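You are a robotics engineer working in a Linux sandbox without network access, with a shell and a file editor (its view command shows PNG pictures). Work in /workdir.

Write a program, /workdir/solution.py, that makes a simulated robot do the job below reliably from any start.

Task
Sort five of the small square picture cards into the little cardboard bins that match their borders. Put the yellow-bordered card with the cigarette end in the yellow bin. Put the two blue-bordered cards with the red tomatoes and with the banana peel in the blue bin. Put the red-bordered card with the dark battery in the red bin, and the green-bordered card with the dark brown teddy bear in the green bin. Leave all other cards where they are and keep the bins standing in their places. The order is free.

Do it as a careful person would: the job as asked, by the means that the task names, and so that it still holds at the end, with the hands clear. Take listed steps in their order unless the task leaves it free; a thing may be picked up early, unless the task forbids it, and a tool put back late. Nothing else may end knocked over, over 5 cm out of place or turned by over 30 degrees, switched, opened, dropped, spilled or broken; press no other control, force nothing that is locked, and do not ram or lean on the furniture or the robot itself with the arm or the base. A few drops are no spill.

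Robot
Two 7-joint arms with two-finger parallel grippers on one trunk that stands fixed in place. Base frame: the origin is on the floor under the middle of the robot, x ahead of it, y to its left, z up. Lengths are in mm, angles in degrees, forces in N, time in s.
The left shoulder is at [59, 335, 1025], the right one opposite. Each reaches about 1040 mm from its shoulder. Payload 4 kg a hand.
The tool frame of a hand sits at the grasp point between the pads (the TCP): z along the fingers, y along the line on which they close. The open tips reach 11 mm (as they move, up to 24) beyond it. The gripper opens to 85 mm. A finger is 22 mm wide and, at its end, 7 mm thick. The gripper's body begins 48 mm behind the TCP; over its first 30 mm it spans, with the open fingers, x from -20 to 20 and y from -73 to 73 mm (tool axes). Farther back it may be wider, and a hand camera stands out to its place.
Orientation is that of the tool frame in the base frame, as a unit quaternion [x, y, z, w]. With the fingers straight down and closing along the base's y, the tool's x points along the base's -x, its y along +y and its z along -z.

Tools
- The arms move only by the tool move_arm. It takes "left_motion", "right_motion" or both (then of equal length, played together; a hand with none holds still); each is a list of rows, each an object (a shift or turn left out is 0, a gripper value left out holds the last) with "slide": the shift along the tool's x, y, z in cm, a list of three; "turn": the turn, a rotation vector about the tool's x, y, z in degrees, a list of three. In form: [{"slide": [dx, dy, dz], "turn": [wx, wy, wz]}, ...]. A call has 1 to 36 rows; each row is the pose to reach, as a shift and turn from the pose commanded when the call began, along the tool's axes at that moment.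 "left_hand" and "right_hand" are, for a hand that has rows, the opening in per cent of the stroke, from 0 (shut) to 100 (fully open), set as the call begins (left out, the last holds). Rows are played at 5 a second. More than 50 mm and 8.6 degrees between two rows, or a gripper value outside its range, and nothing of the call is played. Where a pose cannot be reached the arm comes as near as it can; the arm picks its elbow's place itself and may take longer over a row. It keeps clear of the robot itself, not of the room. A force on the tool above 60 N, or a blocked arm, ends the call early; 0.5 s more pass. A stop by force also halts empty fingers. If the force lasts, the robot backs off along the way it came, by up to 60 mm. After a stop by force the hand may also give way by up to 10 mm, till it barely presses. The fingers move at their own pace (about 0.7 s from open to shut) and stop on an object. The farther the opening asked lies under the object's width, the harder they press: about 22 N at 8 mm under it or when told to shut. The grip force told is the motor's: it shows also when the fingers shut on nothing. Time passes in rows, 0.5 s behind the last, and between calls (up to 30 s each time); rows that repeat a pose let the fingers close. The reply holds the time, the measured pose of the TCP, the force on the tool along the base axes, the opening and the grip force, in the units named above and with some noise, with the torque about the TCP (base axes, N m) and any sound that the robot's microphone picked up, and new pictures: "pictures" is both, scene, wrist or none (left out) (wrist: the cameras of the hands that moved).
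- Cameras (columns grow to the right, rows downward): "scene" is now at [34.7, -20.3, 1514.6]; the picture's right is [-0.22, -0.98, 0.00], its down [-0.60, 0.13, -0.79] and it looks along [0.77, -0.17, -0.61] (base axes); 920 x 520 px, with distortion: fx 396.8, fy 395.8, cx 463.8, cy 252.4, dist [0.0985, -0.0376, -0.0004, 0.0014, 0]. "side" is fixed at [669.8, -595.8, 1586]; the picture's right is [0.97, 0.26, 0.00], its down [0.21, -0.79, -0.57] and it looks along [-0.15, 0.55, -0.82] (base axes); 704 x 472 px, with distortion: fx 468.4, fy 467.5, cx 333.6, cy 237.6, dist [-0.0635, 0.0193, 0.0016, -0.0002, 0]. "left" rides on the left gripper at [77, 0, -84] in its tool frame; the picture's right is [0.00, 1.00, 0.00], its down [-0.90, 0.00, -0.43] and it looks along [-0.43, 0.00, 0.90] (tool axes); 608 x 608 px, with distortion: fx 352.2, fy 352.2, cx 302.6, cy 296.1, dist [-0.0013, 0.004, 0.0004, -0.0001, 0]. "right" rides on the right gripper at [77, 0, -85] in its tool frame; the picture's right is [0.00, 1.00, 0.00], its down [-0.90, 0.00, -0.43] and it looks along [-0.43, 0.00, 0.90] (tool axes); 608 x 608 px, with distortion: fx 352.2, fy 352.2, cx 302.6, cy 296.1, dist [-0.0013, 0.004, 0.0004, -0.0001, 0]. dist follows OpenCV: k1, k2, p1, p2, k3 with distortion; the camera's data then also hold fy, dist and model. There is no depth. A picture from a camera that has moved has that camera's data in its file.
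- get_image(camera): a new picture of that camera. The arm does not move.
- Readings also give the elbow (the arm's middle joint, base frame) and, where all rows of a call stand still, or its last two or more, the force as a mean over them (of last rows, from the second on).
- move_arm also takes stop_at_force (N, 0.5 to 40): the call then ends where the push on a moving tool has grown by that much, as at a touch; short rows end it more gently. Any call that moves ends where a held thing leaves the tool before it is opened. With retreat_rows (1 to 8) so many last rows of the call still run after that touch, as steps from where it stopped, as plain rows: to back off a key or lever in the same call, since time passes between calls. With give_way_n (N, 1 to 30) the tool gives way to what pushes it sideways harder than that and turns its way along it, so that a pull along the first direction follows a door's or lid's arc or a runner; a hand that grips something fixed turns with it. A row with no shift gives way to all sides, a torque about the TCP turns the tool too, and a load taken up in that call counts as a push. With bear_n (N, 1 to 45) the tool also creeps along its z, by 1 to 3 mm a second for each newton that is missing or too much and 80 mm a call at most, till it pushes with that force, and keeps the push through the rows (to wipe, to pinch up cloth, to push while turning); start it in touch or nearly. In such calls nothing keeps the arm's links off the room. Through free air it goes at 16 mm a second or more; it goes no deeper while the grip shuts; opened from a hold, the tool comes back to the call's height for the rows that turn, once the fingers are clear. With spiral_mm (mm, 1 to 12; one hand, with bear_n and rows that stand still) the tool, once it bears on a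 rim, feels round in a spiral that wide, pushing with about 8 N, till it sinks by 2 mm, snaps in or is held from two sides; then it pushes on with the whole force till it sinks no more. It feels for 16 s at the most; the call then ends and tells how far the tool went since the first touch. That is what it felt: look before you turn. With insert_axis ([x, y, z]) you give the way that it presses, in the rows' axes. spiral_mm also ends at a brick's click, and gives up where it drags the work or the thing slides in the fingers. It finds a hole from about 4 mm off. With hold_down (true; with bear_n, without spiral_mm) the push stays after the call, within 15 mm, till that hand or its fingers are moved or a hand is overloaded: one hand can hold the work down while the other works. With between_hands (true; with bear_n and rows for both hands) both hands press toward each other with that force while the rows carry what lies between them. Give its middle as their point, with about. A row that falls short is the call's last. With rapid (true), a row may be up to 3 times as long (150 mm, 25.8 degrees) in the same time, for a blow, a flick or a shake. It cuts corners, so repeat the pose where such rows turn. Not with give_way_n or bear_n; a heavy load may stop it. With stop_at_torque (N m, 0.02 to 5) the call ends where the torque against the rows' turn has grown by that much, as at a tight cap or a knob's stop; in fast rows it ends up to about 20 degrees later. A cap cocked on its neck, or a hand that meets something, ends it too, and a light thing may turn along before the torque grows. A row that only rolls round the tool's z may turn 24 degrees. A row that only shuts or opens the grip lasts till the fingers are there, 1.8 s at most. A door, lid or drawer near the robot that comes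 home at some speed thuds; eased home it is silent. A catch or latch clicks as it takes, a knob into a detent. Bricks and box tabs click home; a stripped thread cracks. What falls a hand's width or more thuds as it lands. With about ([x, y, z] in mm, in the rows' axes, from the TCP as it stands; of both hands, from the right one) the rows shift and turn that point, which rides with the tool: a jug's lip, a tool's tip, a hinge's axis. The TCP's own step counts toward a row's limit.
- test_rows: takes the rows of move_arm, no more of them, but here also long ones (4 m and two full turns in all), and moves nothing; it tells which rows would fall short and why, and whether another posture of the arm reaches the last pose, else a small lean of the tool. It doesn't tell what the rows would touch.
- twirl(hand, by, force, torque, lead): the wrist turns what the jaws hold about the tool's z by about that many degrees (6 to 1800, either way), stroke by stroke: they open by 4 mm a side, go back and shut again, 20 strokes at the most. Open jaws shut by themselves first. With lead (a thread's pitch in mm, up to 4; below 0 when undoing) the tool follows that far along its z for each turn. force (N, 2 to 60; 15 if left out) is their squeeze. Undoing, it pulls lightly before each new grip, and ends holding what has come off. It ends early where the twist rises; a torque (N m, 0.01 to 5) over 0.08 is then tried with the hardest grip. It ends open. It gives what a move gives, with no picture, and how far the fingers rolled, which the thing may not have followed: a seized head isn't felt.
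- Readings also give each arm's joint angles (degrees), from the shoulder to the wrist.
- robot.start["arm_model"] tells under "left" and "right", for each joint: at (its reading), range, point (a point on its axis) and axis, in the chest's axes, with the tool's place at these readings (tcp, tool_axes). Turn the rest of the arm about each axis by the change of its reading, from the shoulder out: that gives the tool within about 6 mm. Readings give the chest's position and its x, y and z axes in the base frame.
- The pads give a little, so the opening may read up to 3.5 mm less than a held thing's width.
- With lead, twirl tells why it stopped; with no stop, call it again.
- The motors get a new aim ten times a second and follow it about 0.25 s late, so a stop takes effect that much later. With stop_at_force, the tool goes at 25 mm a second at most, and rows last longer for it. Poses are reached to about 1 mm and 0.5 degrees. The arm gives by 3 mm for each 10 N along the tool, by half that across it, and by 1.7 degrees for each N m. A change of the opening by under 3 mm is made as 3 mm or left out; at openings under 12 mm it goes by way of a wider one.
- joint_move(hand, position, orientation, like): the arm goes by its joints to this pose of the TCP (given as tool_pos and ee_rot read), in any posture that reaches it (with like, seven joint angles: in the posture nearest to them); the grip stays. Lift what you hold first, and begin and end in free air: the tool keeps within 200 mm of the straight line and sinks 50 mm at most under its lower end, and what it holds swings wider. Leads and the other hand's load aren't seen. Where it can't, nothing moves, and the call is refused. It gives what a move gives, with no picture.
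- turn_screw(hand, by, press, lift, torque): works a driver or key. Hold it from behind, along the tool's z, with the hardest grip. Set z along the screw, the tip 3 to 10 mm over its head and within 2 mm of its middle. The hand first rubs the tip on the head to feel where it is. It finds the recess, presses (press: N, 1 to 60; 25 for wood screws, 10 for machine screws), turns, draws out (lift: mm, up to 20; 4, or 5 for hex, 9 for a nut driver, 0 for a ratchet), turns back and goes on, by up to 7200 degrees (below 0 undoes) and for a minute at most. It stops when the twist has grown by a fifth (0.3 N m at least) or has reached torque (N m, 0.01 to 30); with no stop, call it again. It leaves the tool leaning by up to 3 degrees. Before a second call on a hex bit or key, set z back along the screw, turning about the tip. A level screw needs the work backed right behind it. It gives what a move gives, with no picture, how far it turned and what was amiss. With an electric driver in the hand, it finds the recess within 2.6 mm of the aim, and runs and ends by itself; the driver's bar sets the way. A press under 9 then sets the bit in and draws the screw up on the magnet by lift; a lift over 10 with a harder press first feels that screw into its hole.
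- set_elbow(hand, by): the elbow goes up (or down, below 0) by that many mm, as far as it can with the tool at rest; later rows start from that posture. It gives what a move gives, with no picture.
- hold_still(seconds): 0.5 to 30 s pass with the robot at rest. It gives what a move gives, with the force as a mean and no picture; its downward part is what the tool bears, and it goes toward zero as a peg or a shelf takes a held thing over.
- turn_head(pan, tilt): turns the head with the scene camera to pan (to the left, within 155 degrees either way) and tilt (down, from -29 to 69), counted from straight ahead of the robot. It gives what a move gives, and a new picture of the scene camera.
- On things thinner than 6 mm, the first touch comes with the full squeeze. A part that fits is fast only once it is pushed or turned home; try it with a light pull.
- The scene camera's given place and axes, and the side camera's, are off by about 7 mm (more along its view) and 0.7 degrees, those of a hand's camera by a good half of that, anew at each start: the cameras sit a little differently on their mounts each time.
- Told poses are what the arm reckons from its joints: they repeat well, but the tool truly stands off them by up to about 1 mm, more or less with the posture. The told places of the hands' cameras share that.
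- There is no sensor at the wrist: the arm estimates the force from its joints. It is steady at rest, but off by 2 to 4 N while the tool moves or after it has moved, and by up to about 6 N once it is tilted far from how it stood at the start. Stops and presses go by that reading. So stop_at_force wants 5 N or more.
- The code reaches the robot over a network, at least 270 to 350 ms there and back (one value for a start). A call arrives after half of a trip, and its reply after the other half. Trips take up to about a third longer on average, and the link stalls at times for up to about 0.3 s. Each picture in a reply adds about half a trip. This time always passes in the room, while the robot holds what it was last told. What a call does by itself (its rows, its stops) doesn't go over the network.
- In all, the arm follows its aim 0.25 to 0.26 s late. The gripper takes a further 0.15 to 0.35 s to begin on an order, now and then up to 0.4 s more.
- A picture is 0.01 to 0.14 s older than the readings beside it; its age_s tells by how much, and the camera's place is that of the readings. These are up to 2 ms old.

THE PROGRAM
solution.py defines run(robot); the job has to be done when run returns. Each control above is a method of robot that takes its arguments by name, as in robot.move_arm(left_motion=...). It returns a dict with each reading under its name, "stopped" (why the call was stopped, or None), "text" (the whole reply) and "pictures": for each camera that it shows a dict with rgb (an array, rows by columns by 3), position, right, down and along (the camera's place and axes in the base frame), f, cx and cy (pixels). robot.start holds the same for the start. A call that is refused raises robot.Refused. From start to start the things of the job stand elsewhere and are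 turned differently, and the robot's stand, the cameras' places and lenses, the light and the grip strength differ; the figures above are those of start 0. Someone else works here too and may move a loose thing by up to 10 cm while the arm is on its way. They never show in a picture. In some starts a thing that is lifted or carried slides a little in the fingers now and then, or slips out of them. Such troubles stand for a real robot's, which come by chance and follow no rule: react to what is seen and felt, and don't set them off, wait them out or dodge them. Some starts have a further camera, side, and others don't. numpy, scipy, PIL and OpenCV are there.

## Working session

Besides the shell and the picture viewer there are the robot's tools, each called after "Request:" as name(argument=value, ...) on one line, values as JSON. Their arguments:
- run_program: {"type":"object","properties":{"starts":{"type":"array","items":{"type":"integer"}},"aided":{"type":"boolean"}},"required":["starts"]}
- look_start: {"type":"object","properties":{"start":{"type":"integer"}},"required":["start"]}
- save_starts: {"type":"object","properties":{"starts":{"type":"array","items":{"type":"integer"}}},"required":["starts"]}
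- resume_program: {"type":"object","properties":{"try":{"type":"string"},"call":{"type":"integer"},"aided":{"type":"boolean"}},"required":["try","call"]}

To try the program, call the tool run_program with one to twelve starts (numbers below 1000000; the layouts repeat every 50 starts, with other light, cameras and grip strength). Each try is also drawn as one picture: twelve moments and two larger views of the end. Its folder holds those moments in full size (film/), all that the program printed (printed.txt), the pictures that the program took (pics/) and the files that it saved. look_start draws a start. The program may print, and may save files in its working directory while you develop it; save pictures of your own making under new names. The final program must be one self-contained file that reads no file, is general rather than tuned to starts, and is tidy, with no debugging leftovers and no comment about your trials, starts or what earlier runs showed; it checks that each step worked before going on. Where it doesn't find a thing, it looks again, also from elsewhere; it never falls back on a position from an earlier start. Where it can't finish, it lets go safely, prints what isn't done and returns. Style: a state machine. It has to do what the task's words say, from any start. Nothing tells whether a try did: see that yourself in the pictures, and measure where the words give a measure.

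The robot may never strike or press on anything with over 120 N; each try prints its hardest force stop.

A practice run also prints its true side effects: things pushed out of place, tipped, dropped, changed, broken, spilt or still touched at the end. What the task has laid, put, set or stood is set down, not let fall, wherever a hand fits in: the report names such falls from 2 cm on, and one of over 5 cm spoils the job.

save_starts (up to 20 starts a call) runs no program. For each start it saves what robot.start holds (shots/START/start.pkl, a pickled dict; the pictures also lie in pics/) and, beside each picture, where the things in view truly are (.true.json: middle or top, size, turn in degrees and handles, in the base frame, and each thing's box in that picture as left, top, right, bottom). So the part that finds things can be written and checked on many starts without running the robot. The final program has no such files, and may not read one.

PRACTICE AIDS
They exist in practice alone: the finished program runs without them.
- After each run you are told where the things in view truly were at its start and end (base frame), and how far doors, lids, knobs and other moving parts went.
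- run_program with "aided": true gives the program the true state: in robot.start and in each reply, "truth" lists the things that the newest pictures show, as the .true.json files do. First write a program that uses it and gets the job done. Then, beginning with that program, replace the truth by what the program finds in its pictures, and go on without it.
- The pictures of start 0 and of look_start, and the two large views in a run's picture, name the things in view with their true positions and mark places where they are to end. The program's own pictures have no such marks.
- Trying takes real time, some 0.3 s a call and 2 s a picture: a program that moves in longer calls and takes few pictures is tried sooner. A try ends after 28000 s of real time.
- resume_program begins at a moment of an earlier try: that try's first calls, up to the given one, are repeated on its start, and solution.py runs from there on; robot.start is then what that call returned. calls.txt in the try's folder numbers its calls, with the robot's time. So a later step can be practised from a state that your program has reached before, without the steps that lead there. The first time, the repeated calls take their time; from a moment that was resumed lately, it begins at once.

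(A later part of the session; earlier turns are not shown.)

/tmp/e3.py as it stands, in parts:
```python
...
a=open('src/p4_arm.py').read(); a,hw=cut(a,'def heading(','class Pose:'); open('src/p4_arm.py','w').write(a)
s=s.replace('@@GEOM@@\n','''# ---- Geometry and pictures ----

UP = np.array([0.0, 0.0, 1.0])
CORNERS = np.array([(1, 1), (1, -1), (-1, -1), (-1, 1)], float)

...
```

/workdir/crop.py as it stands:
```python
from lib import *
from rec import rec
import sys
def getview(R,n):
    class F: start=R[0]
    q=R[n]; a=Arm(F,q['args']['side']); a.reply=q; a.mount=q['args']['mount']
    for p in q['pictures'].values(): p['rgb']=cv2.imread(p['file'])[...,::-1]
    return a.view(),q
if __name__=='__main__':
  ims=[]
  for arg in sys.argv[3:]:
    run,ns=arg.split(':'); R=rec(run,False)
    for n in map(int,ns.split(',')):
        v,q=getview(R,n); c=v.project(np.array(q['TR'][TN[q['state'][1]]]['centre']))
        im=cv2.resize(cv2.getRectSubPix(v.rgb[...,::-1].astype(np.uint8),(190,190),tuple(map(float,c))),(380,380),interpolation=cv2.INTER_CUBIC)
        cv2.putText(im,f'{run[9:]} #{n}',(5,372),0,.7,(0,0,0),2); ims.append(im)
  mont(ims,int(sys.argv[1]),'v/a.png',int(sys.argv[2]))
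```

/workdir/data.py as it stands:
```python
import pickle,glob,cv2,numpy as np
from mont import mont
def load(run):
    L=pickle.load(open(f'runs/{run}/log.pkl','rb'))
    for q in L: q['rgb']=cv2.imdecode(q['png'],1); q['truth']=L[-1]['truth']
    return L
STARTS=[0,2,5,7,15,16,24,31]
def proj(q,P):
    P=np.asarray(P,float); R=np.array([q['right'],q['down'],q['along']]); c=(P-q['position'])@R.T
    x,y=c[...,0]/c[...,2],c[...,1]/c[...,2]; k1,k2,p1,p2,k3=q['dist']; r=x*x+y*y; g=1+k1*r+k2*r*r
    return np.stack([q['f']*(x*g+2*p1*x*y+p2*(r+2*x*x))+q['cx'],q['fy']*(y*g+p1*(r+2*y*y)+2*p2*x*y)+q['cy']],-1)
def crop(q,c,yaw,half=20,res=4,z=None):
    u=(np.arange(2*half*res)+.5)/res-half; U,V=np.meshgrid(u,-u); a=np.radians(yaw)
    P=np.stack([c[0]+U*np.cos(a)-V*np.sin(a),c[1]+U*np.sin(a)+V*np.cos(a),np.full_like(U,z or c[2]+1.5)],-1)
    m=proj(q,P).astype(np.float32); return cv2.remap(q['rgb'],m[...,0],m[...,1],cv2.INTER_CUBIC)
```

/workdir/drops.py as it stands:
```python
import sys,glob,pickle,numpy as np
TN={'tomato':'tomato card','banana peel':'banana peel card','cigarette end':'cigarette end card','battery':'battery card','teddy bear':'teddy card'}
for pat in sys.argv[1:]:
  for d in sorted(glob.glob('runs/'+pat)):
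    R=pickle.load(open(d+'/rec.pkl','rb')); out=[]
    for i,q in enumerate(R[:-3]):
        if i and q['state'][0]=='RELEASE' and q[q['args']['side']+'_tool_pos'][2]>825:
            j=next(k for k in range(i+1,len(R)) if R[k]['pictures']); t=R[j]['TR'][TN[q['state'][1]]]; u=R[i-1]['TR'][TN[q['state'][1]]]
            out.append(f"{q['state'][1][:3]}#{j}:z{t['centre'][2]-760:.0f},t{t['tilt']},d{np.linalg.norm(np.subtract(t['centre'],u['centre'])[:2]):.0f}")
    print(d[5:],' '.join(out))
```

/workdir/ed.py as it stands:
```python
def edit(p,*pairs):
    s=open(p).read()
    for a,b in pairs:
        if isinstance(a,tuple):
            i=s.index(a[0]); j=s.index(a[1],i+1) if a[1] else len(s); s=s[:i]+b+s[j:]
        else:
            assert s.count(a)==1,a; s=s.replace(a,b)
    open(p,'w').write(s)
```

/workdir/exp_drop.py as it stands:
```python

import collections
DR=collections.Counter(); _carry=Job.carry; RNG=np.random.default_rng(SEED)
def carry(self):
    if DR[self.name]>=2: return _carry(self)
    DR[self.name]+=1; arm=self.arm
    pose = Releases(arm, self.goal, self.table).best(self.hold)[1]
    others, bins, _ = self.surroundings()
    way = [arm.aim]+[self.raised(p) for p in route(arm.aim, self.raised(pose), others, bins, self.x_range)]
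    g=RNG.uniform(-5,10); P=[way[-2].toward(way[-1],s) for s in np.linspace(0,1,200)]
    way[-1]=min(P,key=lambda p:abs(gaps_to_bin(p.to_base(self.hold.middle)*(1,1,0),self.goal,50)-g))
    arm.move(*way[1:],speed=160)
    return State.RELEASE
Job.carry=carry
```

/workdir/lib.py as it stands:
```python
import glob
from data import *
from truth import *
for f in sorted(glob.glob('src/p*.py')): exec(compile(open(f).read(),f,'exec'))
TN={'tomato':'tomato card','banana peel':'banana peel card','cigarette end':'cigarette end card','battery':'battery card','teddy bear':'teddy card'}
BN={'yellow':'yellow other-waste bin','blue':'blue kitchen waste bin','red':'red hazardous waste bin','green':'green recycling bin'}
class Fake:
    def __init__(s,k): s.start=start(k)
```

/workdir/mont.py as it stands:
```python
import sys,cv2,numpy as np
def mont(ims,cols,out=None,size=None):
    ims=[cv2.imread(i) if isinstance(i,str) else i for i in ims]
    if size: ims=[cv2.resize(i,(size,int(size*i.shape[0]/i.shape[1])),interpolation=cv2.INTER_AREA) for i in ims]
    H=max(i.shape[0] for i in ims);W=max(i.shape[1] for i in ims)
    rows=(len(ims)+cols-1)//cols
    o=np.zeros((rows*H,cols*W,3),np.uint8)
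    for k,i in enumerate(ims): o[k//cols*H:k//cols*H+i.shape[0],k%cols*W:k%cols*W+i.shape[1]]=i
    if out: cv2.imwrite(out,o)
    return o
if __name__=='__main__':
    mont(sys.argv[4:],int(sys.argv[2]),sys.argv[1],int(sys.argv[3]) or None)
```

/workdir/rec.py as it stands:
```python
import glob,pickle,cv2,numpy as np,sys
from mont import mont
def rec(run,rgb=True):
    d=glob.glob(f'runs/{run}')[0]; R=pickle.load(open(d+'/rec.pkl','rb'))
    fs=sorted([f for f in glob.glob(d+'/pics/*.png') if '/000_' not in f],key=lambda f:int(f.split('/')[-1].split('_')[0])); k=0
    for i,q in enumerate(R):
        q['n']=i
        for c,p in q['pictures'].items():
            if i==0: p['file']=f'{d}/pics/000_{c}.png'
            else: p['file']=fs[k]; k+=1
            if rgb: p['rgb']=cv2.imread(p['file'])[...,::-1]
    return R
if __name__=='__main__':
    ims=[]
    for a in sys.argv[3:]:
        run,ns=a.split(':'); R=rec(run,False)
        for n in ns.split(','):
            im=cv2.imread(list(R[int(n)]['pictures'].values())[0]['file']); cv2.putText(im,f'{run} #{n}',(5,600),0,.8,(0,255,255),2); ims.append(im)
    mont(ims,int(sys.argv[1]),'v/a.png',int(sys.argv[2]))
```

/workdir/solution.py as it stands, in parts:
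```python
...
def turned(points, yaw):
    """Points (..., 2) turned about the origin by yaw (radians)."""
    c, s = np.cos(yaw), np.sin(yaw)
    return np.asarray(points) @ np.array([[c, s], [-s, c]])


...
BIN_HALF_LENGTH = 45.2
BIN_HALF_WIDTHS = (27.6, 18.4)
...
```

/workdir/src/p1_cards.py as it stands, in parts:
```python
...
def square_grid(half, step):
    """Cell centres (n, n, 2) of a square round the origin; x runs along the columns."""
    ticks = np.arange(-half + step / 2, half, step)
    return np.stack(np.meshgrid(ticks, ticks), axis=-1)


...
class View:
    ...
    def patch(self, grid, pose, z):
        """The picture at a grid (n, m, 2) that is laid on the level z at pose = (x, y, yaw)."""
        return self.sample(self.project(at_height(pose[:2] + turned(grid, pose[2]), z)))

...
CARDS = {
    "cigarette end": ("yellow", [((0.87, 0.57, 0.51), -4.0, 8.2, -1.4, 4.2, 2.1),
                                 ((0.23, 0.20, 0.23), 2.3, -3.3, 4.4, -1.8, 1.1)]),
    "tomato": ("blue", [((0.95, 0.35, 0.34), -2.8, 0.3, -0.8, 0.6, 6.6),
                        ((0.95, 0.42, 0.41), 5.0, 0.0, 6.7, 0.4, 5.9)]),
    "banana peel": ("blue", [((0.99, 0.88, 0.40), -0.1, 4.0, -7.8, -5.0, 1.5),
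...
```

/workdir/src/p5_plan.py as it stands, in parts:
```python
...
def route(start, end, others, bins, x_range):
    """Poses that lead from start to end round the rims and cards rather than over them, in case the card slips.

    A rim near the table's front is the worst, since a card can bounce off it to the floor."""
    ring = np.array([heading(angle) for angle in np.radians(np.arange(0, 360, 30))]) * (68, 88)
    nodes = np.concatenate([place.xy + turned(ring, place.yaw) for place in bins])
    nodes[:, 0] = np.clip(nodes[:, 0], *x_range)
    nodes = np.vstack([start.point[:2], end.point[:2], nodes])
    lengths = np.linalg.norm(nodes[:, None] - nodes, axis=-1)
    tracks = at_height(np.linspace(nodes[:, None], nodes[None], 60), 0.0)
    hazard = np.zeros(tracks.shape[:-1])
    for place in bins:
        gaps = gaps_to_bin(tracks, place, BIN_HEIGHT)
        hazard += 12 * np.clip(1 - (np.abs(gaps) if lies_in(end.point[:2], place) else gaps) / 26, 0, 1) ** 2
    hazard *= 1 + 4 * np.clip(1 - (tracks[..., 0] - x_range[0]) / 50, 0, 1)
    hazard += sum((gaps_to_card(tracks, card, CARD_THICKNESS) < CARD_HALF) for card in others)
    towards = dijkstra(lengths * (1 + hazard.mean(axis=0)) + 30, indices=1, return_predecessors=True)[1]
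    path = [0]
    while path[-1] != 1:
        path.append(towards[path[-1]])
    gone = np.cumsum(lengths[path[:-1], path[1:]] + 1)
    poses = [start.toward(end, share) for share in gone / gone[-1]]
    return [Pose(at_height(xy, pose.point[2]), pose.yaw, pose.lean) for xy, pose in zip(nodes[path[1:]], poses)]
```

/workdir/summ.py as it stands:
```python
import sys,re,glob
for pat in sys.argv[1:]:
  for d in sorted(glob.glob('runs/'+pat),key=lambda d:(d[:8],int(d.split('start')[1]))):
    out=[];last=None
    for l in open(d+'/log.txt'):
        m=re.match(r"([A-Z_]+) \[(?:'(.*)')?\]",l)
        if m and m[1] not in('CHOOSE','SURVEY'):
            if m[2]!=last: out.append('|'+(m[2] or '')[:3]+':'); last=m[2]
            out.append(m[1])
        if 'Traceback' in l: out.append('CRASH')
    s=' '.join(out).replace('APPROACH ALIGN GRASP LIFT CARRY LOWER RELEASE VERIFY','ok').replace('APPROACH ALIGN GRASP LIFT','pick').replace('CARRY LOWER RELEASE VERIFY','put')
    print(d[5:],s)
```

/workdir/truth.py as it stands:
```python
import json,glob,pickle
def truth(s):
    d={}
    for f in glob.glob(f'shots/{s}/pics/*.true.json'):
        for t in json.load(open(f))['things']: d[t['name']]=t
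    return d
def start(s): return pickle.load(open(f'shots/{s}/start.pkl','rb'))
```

```bash
cd /workdir && python - <<'EOF'
from ed import edit
edit('src/p5_plan.py',
("    A rim near the table's front is the worst, since a card can bounce off it to the floor.","    The worst are a rim's corners, on which a card can lodge, and a rim near the table's front edge."),
("0, 1) ** 2\n    hazard *= ",'''0, 1) ** 2
        folded = np.abs(turned(tracks[..., :2] - place.xy, -place.yaw))
        hazard += 20 * (np.linalg.norm(folded - (min(BIN_HALF_WIDTHS), BIN_HALF_LENGTH), axis=-1) < 22)
    hazard *= '''))
EOF
./build.sh && echo "SEED=4" >> solution.py && cat exp_drop.py dev_tail.py >> solution.py; sed -n '/^def route/,/^# ----/p' solution.py
```

```text
1468 solution.py
def route(start, end, others, bins, x_range):
    """Poses that lead from start to end round the rims and cards rather than over them, in case the card slips.

    The worst are a rim's corners, on which a card can lodge, and a rim near the table's front edge."""
    ring = np.array([heading(angle) for angle in np.radians(np.arange(0, 360, 30))]) * (68, 88)
    nodes = np.concatenate([place.xy + turned(ring, place.yaw) for place in bins])
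    nodes[:, 0] = np.clip(nodes[:, 0], *x_range)
    nodes = np.vstack([start.point[:2], end.point[:2], nodes])
    lengths = np.linalg.norm(nodes[:, None] - nodes, axis=-1)
    tracks = at_height(np.linspace(nodes[:, None], nodes[None], 60), 0.0)
    hazard = np.zeros(tracks.shape[:-1])
    for place in bins:
        gaps = gaps_to_bin(tracks, place, BIN_HEIGHT)
        hazard += 12 * np.clip(1 - (np.abs(gaps) if lies_in(end.point[:2], place) else gaps) / 26, 0, 1) ** 2
        folded = np.abs(turned(tracks[..., :2] - place.xy, -place.yaw))
        hazard += 20 * (np.linalg.norm(folded - (min(BIN_HALF_WIDTHS), BIN_HALF_LENGTH), axis=-1) < 22)
    hazard *= 1 + 4 * np.clip(1 - (tracks[..., 0] - x_range[0]) / 50, 0, 1)
    hazard += sum((gaps_to_card(tracks, card, CARD_THICKNESS) < CARD_HALF) for card in others)
    towards = dijkstra(lengths * (1 + hazard.mean(axis=0)) + 30, indices=1, return_predecessors=True)[1]
    path = [0]
    while path[-1] != 1:
        path.append(towards[path[-1]])
    gone = np.cumsum(lengths[path[:-1], path[1:]] + 1)
    poses = [start.toward(end, share) for share in gone / gone[-1]]
    return [Pose(at_height(xy, pose.point[2]), pose.yaw, pose.lean) for xy, pose in zip(nodes[path[1:]], poses)]


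# ---- The job ----
```

Request:
run_program(starts=[136,137,138,126,130,131], aided=true)

```text
start 136: the program ran to its end; ended at 410 s after 129 calls; force stops 0; side effects: none; picture: runs/020_start136/film.png
truly, at the start (base frame, mm): cigarette end card middle [664.0, -9.0, 761.0], turned 143.0 degrees; yellow other-waste bin middle [604.0, 110.0, 785.0], turned -178.0 degrees; tomato card middle [627.0, 246.0, 761.0], turned 81.0 degrees; blue kitchen waste bin middle [750.0, 270.0, 785.0], turned -67.0 degrees; battery card middle [858.0, -246.0, 761.0], turned -21.0 degrees; red hazardous waste bin middle [747.0, -283.0, 785.0], turned -49.0 degrees; teddy card middle [637.0, -144.0, 761.0], turned -30.0 degrees; green recycling bin middle [622.0, -263.0, 785.0], turned 143.0 degrees; banana peel card middle [637.0, 198.0, 761.0], turned 91.0 degrees
truly, at the end (base frame, mm): cigarette end card middle [601.0, 120.0, 763.0], turned -177.0 degrees; yellow other-waste bin middle [604.0, 110.0, 785.0], turned -178.0 degrees; tomato card middle [740.0, 258.0, 763.0], turned -64.0 degrees; blue kitchen waste bin middle [750.0, 270.0, 785.0], turned -67.0 degrees; battery card middle [739.0, -289.0, 763.0], turned -37.0 degrees; red hazardous waste bin middle [747.0, -283.0, 785.0], turned -49.0 degrees; teddy card middle [623.0, -260.0, 763.0], turned -126.0 degrees; green recycling bin middle [622.0, -263.0, 785.0], turned 143.0 degrees; banana peel card middle [745.0, 272.0, 766.0], turned 119.0 degrees
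calls 127 t 410.3

start 137: the program ran to its end; ended at 544 s after 164 calls; force stops 0; side effects: none; picture: runs/020_start137/film.png
truly, at the start (base frame, mm): cigarette end card middle [800.0, 225.0, 761.0], turned 160.0 degrees; yellow other-waste bin middle [812.0, 358.0, 785.0], turned 176.0 degrees; tomato card middle [680.0, 479.0, 761.0], turned 89.0 degrees; blue kitchen waste bin middle [716.0, 333.0, 785.0], turned 26.0 degrees; battery card middle [591.0, -123.0, 761.0], turned 96.0 degrees; red hazardous waste bin middle [679.0, 24.0, 785.0], turned -105.0 degrees; teddy card middle [611.0, -404.0, 761.0], turned -150.0 degrees; green recycling bin middle [712.0, -116.0, 785.0], turned -98.0 degrees; banana peel card middle [678.0, 108.0, 761.0], turned 37.0 degrees
truly, at the end (base frame, mm): cigarette end card middle [877.0, 338.0, 762.0], turned -11.0 degrees; yellow other-waste bin middle [812.0, 358.0, 785.0], turned 176.0 degrees; tomato card middle [713.0, 331.0, 763.0], turned 116.0 degrees; blue kitchen waste bin middle [716.0, 333.0, 785.0], turned 26.0 degrees; battery card middle [677.0, 24.0, 763.0], turned 165.0 degrees; red hazardous waste bin middle [679.0, 24.0, 785.0], turned -105.0 degrees; teddy card middle [710.0, -112.0, 763.0], turned 74.0 degrees; green recycling bin middle [712.0, -115.0, 785.0], turned -98.0 degrees; banana peel card middle [724.0, 332.0, 766.0], turned -151.0 degrees
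Not done: the cigarette end card was not seen in the yellow bin.
calls 162 t 544.3

start 138: the program ran to its end; ended at 495 s after 147 calls; force stops 0; side effects: none; picture: runs/020_start138/film.png
truly, at the start (base frame, mm): cigarette end card middle [617.0, -106.0, 761.0], turned 52.0 degrees; yellow other-waste bin middle [718.0, 275.0, 785.0], turned 136.0 degrees; tomato card middle [579.0, 89.0, 761.0], turned 147.0 degrees; blue kitchen waste bin middle [784.0, 440.0, 785.0], turned -89.0 degrees; battery card middle [626.0, -205.0, 761.0], turned -55.0 degrees; red hazardous waste bin middle [765.0, 4.0, 785.0], turned -101.0 degrees; teddy card middle [765.0, -297.0, 761.0], turned 110.0 degrees; green recycling bin middle [718.0, -169.0, 785.0], turned 29.0 degrees; banana peel card middle [578.0, 311.0, 761.0], turned -107.0 degrees
truly, at the end (base frame, mm): cigarette end card middle [715.0, 273.0, 763.0], turned 47.0 degrees; yellow other-waste bin middle [718.0, 275.0, 785.0], turned 136.0 degrees; tomato card middle [776.0, 438.0, 763.0], turned -7.0 degrees; blue kitchen waste bin middle [784.0, 440.0, 785.0], turned -89.0 degrees; battery card middle [749.0, 7.0, 763.0], turned -3.0 degrees; red hazardous waste bin middle [765.0, 4.0, 785.0], turned -101.0 degrees; teddy card middle [717.0, -168.0, 763.0], turned 119.0 degrees; green recycling bin middle [718.0, -169.0, 785.0], turned 29.0 degrees; banana peel card middle [771.0, 447.0, 766.0], turned -89.0 degrees
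CARRY was cut short: stopped in row 4 (left hand): the held thing left the tool; the commanded pose is now the measured one
The cigarette end card slipped out of the fingers.
LIFT was cut short: stopped in row 6 (left hand): the held thing left the tool; the commanded pose is now the measured one
The cigarette end card slipped out of the fingers.
CARRY was cut short: stopped in row 6 (left hand): the held thing left the tool; the commanded pose is now the measured one
The tomato card slipped out of the fingers.
CARRY was cut short: stopped in row 6 (left hand): the held thing left the tool; the commanded pose is now the measured one
The tomato card slipped out of the fingers.
LIFT was cut short: stopped in row 6 (right hand): the held thing left the tool; the commanded pose is now the measured one
The teddy bear card slipped out of the fingers.
calls 145 t 494.3

start 126: the program ran to its end; ended at 500 s after 152 calls; force stops 0; side effects: none; picture: runs/020_start126/film.png
truly, at the start (base frame, mm): cigarette end card middle [753.0, -19.0, 761.0], turned -66.0 degrees; yellow other-waste bin middle [811.0, 161.0, 785.0], turned -15.0 degrees; tomato card middle [836.0, 59.0, 761.0], turned 114.0 degrees; blue kitchen waste bin middle [710.0, 325.0, 785.0], turned -73.0 degrees; battery card middle [805.0, -3.0, 761.0], turned 102.0 degrees; red hazardous waste bin middle [717.0, -222.0, 785.0], turned -43.0 degrees; teddy card middle [792.0, -381.0, 761.0], turned 176.0 degrees; green recycling bin middle [889.0, -175.0, 785.0], turned 50.0 degrees; banana peel card middle [812.0, 342.0, 761.0], turned -23.0 degrees
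truly, at the end (base frame, mm): cigarette end card middle [808.0, 158.0, 763.0], turned -15.0 degrees; yellow other-waste bin middle [811.0, 161.0, 785.0], turned -15.0 degrees; tomato card middle [713.0, 326.0, 763.0], turned 17.0 degrees; blue kitchen waste bin middle [710.0, 326.0, 785.0], turned -72.0 degrees; battery card middle [708.0, -225.0, 763.0], turned 47.0 degrees; red hazardous waste bin middle [717.0, -222.0, 785.0], turned -43.0 degrees; teddy card middle [906.0, -186.0, 763.0], turned -147.0 degrees; green recycling bin middle [889.0, -175.0, 785.0], turned 50.0 degrees; banana peel card middle [722.0, 327.0, 766.0], turned 116.0 degrees
calls 150 t 500.1

start 130: the program ran to its end; ended at 707 s after 187 calls; force stops 0; side effects: none; picture: runs/020_start130/film.png
truly, at the start (base frame, mm): cigarette end card middle [888.0, -51.0, 761.0], turned 16.0 degrees; yellow other-waste bin middle [823.0, -161.0, 785.0], turned 66.0 degrees; tomato card middle [867.0, 293.0, 761.0], turned 63.0 degrees; blue kitchen waste bin middle [856.0, 126.0, 785.0], turned -108.0 degrees; battery card middle [689.0, -39.0, 761.0], turned -127.0 degrees; red hazardous waste bin middle [689.0, -187.0, 785.0], turned -177.0 degrees; teddy card middle [785.0, -278.0, 761.0], turned 117.0 degrees; green recycling bin middle [706.0, -303.0, 785.0], turned 78.0 degrees; banana peel card middle [645.0, 254.0, 761.0], turned -64.0 degrees
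truly, at the end (base frame, mm): cigarette end card middle [820.0, -165.0, 763.0], turned 148.0 degrees; yellow other-waste bin middle [823.0, -161.0, 785.0], turned 66.0 degrees; tomato card middle [836.0, 142.0, 763.0], turned -112.0 degrees; blue kitchen waste bin middle [856.0, 126.0, 785.0], turned -108.0 degrees; battery card middle [686.0, -191.0, 763.0], turned 10.0 degrees; red hazardous waste bin middle [689.0, -187.0, 785.0], turned -177.0 degrees; teddy card middle [708.0, -308.0, 763.0], turned -103.0 degrees; green recycling bin middle [706.0, -304.0, 785.0], turned 77.0 degrees; banana peel card middle [858.0, 124.0, 765.0], turned 136.0 degrees
CARRY was cut short: stopped in row 7 (right hand): the held thing left the tool; the commanded pose is now the measured one
The battery card slipped out of the fingers.
calls 185 t 706.5

start 131: the program ran to its end; ended at 613 s after 178 calls; force stops 0; side effects: none; picture: runs/020_start131/film.png
truly, at the start (base frame, mm): cigarette end card middle [617.0, -20.0, 761.0], turned 1.0 degrees; yellow other-waste bin middle [684.0, 48.0, 785.0], turned 3.0 degrees; tomato card middle [640.0, 269.0, 761.0], turned 95.0 degrees; blue kitchen waste bin middle [709.0, 277.0, 785.0], turned -88.0 degrees; battery card middle [740.0, 106.0, 761.0], turned 16.0 degrees; red hazardous waste bin middle [812.0, 12.0, 785.0], turned 51.0 degrees; teddy card middle [785.0, -109.0, 761.0], turned -109.0 degrees; green recycling bin middle [623.0, -278.0, 785.0], turned -97.0 degrees; banana peel card middle [605.0, 79.0, 761.0], turned -94.0 degrees
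truly, at the end (base frame, mm): cigarette end card middle [679.0, 48.0, 763.0], turned 4.0 degrees; yellow other-waste bin middle [684.0, 48.0, 785.0], turned 3.0 degrees; tomato card middle [707.0, 279.0, 763.0], turned 110.0 degrees; blue kitchen waste bin middle [709.0, 277.0, 785.0], turned -88.0 degrees; battery card middle [797.0, 17.0, 763.0], turned 145.0 degrees; red hazardous waste bin middle [812.0, 12.0, 785.0], turned 51.0 degrees; teddy card middle [621.0, -277.0, 763.0], turned -15.0 degrees; green recycling bin middle [623.0, -279.0, 785.0], turned -97.0 degrees; banana peel card middle [715.0, 267.0, 780.0], turned -174.0 degrees
calls 176 t 613.2
```

```bash
cd /workdir && python summ.py '020_*' | sed 's/pick CARRY RELEASE VERIFY/drop/g'; python drops.py '020*' | grep -o 'z[0-9-]*,t[0-9]*' | sort | uniq -c | tr '\n' ' '; echo; awk '/^[A-Z_]+ \[/{p=($0~/cigarette/)} p' runs/020_start137/log.txt | grep -v '  bin ' | grep -v '\[\]$' | awk '/^RELEASE/{n++} n>=1' | cut -c1-150 | head -48
```

```text
020_start126 |cig: drop APPROACH ALIGN VERIFY APPROACH ALIGN VERIFY APPROACH ALIGN VERIFY |tom: drop drop ok |ban: drop |bat: drop drop ok |ted: drop drop |cig: APPROACH ALIGN VERIFY APPROACH ALIGN VERIFY drop ok |: FINISH
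020_start130 |cig: drop drop APPROACH DRAG VERIFY APPROACH DRAG VERIFY |tom: drop APPROACH DRAG VERIFY drop |ban: drop APPROACH DRAG VERIFY drop APPROACH DRAG VERIFY |bat: pick CARRY RECOVER RELEASE VERIFY drop APPROACH NUDGE VERIFY |ted: drop drop APPROACH DRAG VERIFY ok |ban: ok |cig: ok |: FINISH
020_start131 |cig: drop APPROACH ALIGN VERIFY APPROACH ALIGN VERIFY drop |tom: drop drop |ban: drop drop APPROACH NUDGE VERIFY |bat: drop APPROACH DRAG VERIFY APPROACH NUDGE VERIFY drop |ted: drop drop pick CARRY LOWER put |cig: APPROACH ALIGN VERIFY APPROACH ALIGN VERIFY ok |: FINISH
020_start136 |cig: drop drop APPROACH ALIGN VERIFY ok |tom: drop drop |ban: drop drop |bat: drop drop |ted: drop drop ok |: FINISH
020_start137 |cig: drop SEARCH |tom: drop drop APPROACH DRAG VERIFY ok |ban: drop |bat: drop drop ok |ted: drop drop ok |cig: SEARCH |: FINISH
020_start138 |cig: pick CARRY RECOVER RELEASE VERIFY pick RECOVER RELEASE VERIFY drop |tom: pick CARRY RECOVER RELEASE VERIFY pick CARRY RECOVER RELEASE VERIFY ok |ban: drop drop APPROACH NUDGE VERIFY |bat: drop drop |ted: pick RECOVER RELEASE VERIFY drop drop ok |: FINISH
     22 z1,t0      23 z1,t180       1 z2,t180       6 z3,t0       2 z3,t180       2 z51,t180       1 z6,t0       2 z6,t180 
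RELEASE ['cigarette end']
      TRUTH cigarette end card [847.0, 331.0, 827.0] -> [877.0, 338.0, 762.0] -11.0 180
   #16 t75.3 l n5 [849.4, 330.5, 850.7] yaw -8 lean [12.7, 0.0] err [0.1, -0.9, 0.5] 0.3 op 35.5 0.1 F 1.6  
VERIFY ['cigarette end']
   #17 t77.0 l n4 [795.7, 332.5, 942.7] yaw 0 lean [14.0, 0.0] err [-0.3, -0.1, -0.2] 0.2 op 35.5 0.0 F 2.1 PIC 
     upended [([947.2, 241.2], 90, [70.2, -96.8])]
   #18 t80.3 l n3 [851.4, 384.2, 937.8] yaw 4 lean [20.0, 1.3] err [0.2, 0.1, -1.0] 0.1 op 35.1 0.1 F 1.0 PIC 
   #19 t83.0 l n4 [851.5, 280.9, 937.8] yaw -4 lean [20.0, -1.3] err [0.2, 0.1, 0.1] 0.1 op 35.1 0.1 F 2.3 PIC 
   #20 t86.2 l n4 [740.9, 281.4, 942.7] yaw -4 lean [14.0, -1.0] err [-0.4, -0.6, 0.3] 0.4 op 35.5 0.0 F 1.5 PIC 
   #21 t88.9 l n4 [740.7, 383.7, 942.7] yaw 4 lean [14.0, 1.1] err [0.4, 0.3, -0.7] 0.3 op 35.1 0.1 F 1.9 PIC 
     upended [([941.4, 232.6], 66, [64.4, -105.4])]
   cpu 5.3
CHOOSE ['cigarette end']
SEARCH ['cigarette end']
   #22 t91.7 l n3 [761.0, 358.1, 1002.7] yaw 2 lean [14.0, 0.5] err [-0.3, -0.0, -0.7] 0.2 op 35.1 0.1 F 2.4 PIC 
     cards [('tom', 0.99, [-0.7, 1.0])]
   #23 t94.6 l n4 [848.7, 414.6, 996.4] yaw 6 lean [21.9, 2.3] err [0.1, -0.3, -0.3] 0.2 op 35.1 0.1 F 1.9 PIC 
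   #24 t98.3 l n7 [664.5, 333.9, 1002.7] yaw 0 lean [14.0, 0.1] err [0.2, 0.5, 0.1] 0.5 op 35.1 0.1 F 1.8 PIC 
     cards [('tom', 0.99, [-0.5, 1.2]), ('ban', 0.98, [0.9, 1.4])]
   #25 t100.8 l n4 [698.5, 414.4, 1002.7] yaw 7 lean [13.9, 1.8] err [0.5, -0.0, -0.6] 0.1 op 35.1 0.1 F 1.6 PIC 
     cards [('tom', 0.98, [-0.5, 0.6])]
   #26 t104.6 l n9 [842.1, 156.3, 995.1] yaw -13 lean [23.4, -5.2] err [-1.0, -0.4, 0.6] 0.1 op 35.1 0.1 F 2.1 PIC 
     cards [('bat', 0.66, [335.2, 29.1])]
   #27 t107.3 l n5 [700.4, 154.8, 1002.7] yaw -15 lean [13.5, -3.7] err [-0.2, -0.4, -0.3] 0.2 op 35.1 0.0 F 1.5 PIC 
     cards [('ban', 0.98, [0.1, 0.6])]
   #28 t110.7 l n9 [538.8, 412.4, 1002.7] yaw 10 lean [13.8, 2.3] err [-0.5, 0.3, 0.1] 0.4 op 35.1 0.1 F 1.9 PIC 
     cards [('tom', 0.98, [-0.5, 1.4])]
   #29 t113.8 l n8 [541.6, 158.5, 1002.7] yaw -20 lean [13.2, -4.7] err [1.5, -0.1, -0.2] 0.4 op 35.1 0.0 F 1.5 PIC 
     cards [('ban', 0.99, [0.3, 1.2])]
   #30 t116.5 l n5 [635.1, 48.7, 1002.7] yaw -26 lean [12.6, -6.2] err [0.9, -0.1, 0.3] 0.3 op 35.1 0.0 F 1.7 PIC 
     cards [('ban', 0.98, [0.8, 1.3]), ('bat', 0.98, [1.6, 1.2])]
   #31 t121.0 l n14 [480.0, 500.0, 1074.8] yaw 0 lean [0.0, 0.0] err [-0.8, 0.5, -0.2] 0.4 op 35.1 0.1 F 1.9  
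   #32 t124.4 r n12 [658.6, -134.6, 992.2] yaw 18 lean [13.3, 4.3] err [-0.3, 0.7, -0.8] 0.2 op 85.1 0.0 F 1.5 PIC 
     cards [('ban', 0.98, [0.9, -0.9]), ('bat', 0.98, [1.1, -0.8]), ('tom', 0.68, [222.7, -780.8]), ('ban', 0.68, [214.1, -273.9]), ('bat', 0.6, [346.
   #33 t127.1 r n6 [838.4, -154.4, 984.0] yaw 13 lean [23.4, 5.2] err [0.1, 0.1, -0.8] 0.3 op 85.1 0.1 F 0.9 PIC 
     cards [('ban', 0.69, [214.4, -272.9]), ('tom', 0.69, [222.3, -779.7]), ('bat', 0.66, [336.6, 28.0]), ('bat', 0.65, [346.7, -112.0]), ('tom', 0.61
   #34 t130.1 r n5 [694.8, -153.5, 992.2] yaw 15 lean [13.5, 3.7] err [0.3, 1.0, -0.0] 0.5 op 85.1 0.0 F 1.3 PIC 
     cards [('bat', 0.98, [1.5, -0.4]), ('ban', 0.69, [214.1, -273.2]), ('tom', 0.68, [222.3, -780.1]), ('bat', 0.67, [346.6, -112.3]), ('bat', 0.56, 
   #35 t132.8 r n5 [536.0, -157.7, 992.2] yaw 20 lean [13.2, 4.7] err [-0.5, 0.4, -0.2] 0.3 op 85.1 0.1 F 1.6 PIC 
     cards [('bat', 0.98, [0.8, -0.4])]
   #36 t136.7 r n12 [845.5, -411.6, 985.4] yaw -6 lean [21.9, -2.3] err [-0.6, -1.2, 0.1] 0.1 op 85.1 0.0 F 1.7 PIC 
     cards [('tom', 0.69, [341.7, -906.4]), ('tom', 0.68, [220.7, -779.8]), ('bat', 0.68, [344.8, -112.7]), ('ban', 0.66, [393.4, -683.5]), ('tom', 0.
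   #37 t139.4 r n5 [693.9, -411.1, 992.2] yaw -7 lean [13.9, -1.8] err [-0.4, 0.8, 0.3] 0.3 op 85.1 0.1 F 1.3 PIC 
     cards [('ted', 0.97, [0.7, -0.5]), ('tom', 0.68, [220.4, -779.2]), ('bat', 0.66, [344.6, -111.9])]
   #38 t142.0 r n5 [534.3, -408.9, 992.2] yaw -10 lean [13.8, -2.3] err [-0.2, 0.2, 0.3] 0.4 op 85.1 0.0 F 1.1 PIC 
     cards [('ted', 0.97, [0.6, -0.8])]
   cpu 10.0
CHOOSE ['cigarette end']
```

```bash
cd /workdir && for s in 126 131; do awk '/^[A-Z_]+ \[/{p=($0~/ALIGN \[.cigarette/)} p' runs/020_start$s/log.txt | grep -A1 PIC | grep -v '^--' | cut -c1-100; done; python rec.py 3 600 020_start137:17,18,19 && cp v/a.png v/b.png
```

```text
   #11 t56.6 l n12 [754.4, -18.6, 797.4] yaw -67 lean [6.4, -14.7] err [-0.0, -0.3, 0.3] 0.2 op 39.1
     cards [('cig', 0.89, [-0.2, 0.4])]
   #20 t84.1 l n12 [757.4, 178.6, 799.2] yaw -20 lean [28.2, -10.3] err [0.4, -0.4, -0.2] 0.4 op 39.
     backs []
   #25 t99.6 l n12 [755.6, 179.2, 799.0] yaw -20 lean [32.9, -12.0] err [0.3, 0.1, -0.6] 0.3 op 39.1
     backs []
   #30 t114.4 l n12 [754.5, 179.9, 798.5] yaw -20 lean [37.6, -13.7] err [-0.1, 0.5, 0.3] 0.3 op 39.
     backs []
   #122 t417.2 l n12 [755.7, 179.2, 797.5] yaw -20 lean [42.3, -15.4] err [0.1, -0.0, 0.8] 0.3 op 39
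     backs []
   #127 t432.9 l n12 [757.4, 178.6, 798.9] yaw -20 lean [28.2, -10.3] err [-0.2, 0.5, -0.4] 0.3 op 3
     backs []
   #132 t447.2 l n12 [763.4, 176.4, 798.0] yaw -20 lean [9.4, -3.4] err [-0.9, -0.1, 0.5] 0.3 op 39.
     backs []
   #141 t473.4 l n12 [749.6, 180.9, 798.0] yaw -27 lean [8.9, -4.6] err [0.3, 0.4, -0.4] 0.4 op 39.1
     cards [('cig', 0.83, [-0.3, 0.1])]
   #10 t52.2 r n12 [619.4, -18.8, 798.8] yaw 1 lean [10.0, 0.2] err [-0.0, -0.4, -0.3] 0.4 op 39.3 0
     cards [('cig', 0.9, [0.6, 0.6])]
   #20 t84.7 l n12 [626.9, 45.6, 799.1] yaw -6 lean [29.8, -3.1] err [0.0, 0.1, -1.1] 0.2 op 39.3 0.
     backs []
   #26 t106.7 r n12 [627.7, 46.4, 799.1] yaw -6 lean [29.8, -3.1] err [-0.2, -0.2, -0.4] 0.2 op 39.3
     backs []
   #32 t129.7 l n12 [632.4, 45.0, 798.2] yaw -6 lean [9.9, -1.0] err [0.1, 0.4, -0.8] 0.2 op 39.3 0.
     backs []
   #155 t543.1 l n12 [626.9, 47.9, 798.8] yaw -10 lean [19.7, -3.5] err [-0.0, -0.4, -0.3] 0.2 op 39
     cards [('cig', 0.56, [-1.4, -0.1])]
   #161 t564.7 r n12 [628.1, 48.8, 798.8] yaw -11 lean [19.6, -3.8] err [0.2, -0.3, -0.9] 0.2 op 39.
     cards [('cig', 0.58, [-0.1, 1.3])]
   #167 t586.8 l n12 [625.2, 48.3, 799.0] yaw -10 lean [24.6, -4.5] err [0.4, -0.6, -0.1] 0.2 op 39.
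     cards [('cig', 0.6, [-1.2, 0.1])]
```

View /workdir/v/b.png

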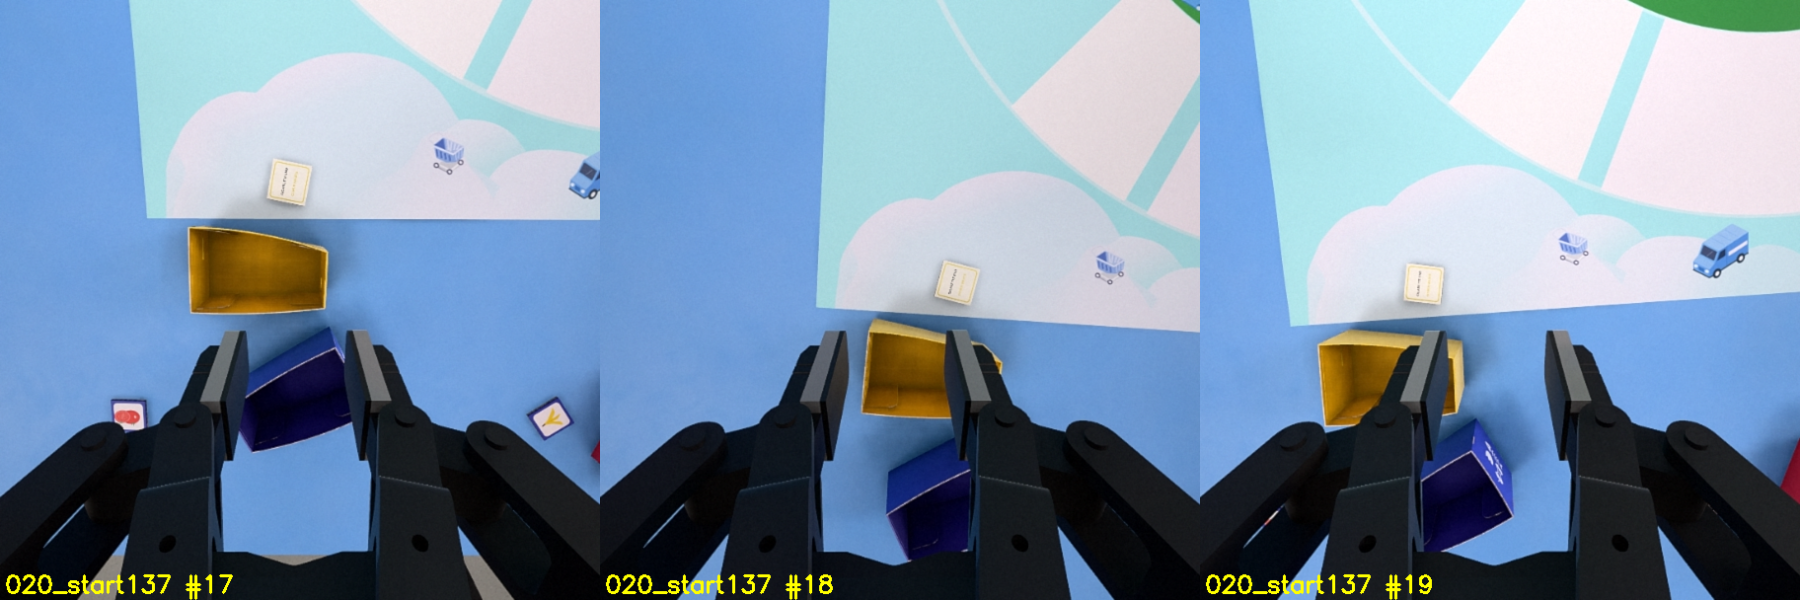

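```bash
cd /workdir && python rec.py 4 470 020_start126:20,132 020_start131:20,155
```

```text
(no output)
```

View /workdir/v/a.png

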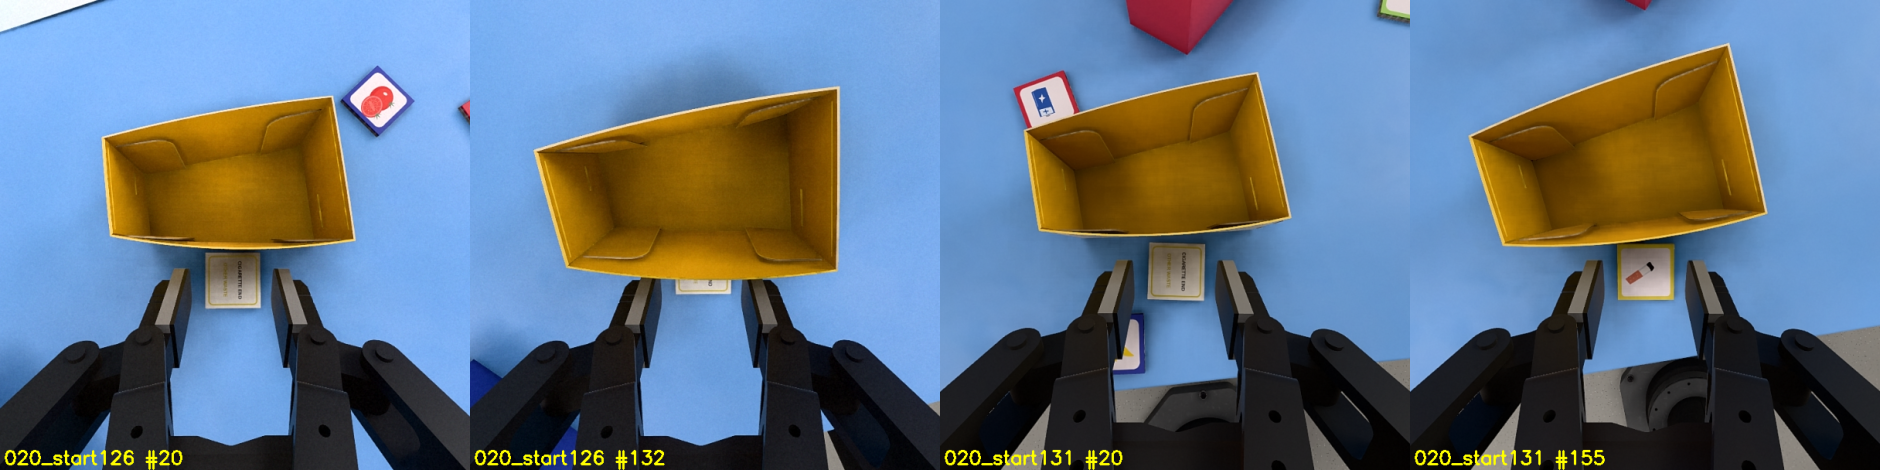

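```bash
cd /workdir && cat > mkset.py <<'EOF'
from lib import *
from rec import rec
import pickle
S=[]
for d in sorted(glob.glob('runs/01[1-9]*')+glob.glob('runs/02*')):
    run=d[5:]; R=rec(run,False)
    for n,q in enumerate(R):
        if n and q['pictures'] and q['state'][0] in('VERIFY','APPROACH','ALIGN','SEARCH'):
            t=q['TR'][TN[q['state'][1]]]; tr=q['truth']; tr=tr['things'] if isinstance(tr,dict) else tr
            S.append(dict(run=run,n=n,state=q['state'][0],name=q['state'][1],c=np.array(t['centre']),yaw=t['yaw'],tilt=t['tilt'],fresh=any(x['name']==t['name'] for x in tr),cam=np.array(list(q['pictures'].values())[0]['position'])))
pickle.dump(S,open('set.pkl','wb')); print(len(S))
EOF
python mkset.py; cat > vs.py <<'EOF'
from lib import *
from crop import getview
from rec import rec
from mont import mont
import pickle
S=pickle.load(open('set.pkl','rb')); _rec=lru_cache(2)(lambda r:rec(r,False))
def vw(s):
    v,q=getview(_rec(s['run']),s['n'])
    for p in q['pictures'].values(): del p['rgb']
    return v,q
EOF
cat > t18.py <<'EOF'
from vs import *
ims=[]; G=square_grid(20,0.25)
for name in CARDS:
    B=[s for s in S if s['name']==name and s['tilt']==180 and 760<s['c'][2]<764 and s['fresh'] and np.linalg.norm(s['cam'][:2]-s['c'][:2])<120]
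    A=[s for s in B if s['state']=='ALIGN']; F=[s for s in B if s['state']=='VERIFY']
    pick=lambda L,k:[L[i] for i in np.linspace(0,len(L)-1,k).astype(int)]
    for s in pick(A,4)+pick(F,7):
        v,q=vw(s); ims.append(v.patch(G,np.append(s['c'][:2],np.radians(s['yaw'])),s['c'][2]+1.5)[...,::-1].astype(np.uint8))
mont(ims,11,'v/a.png',160)
EOF
python t18.py
```

```text
2342
```

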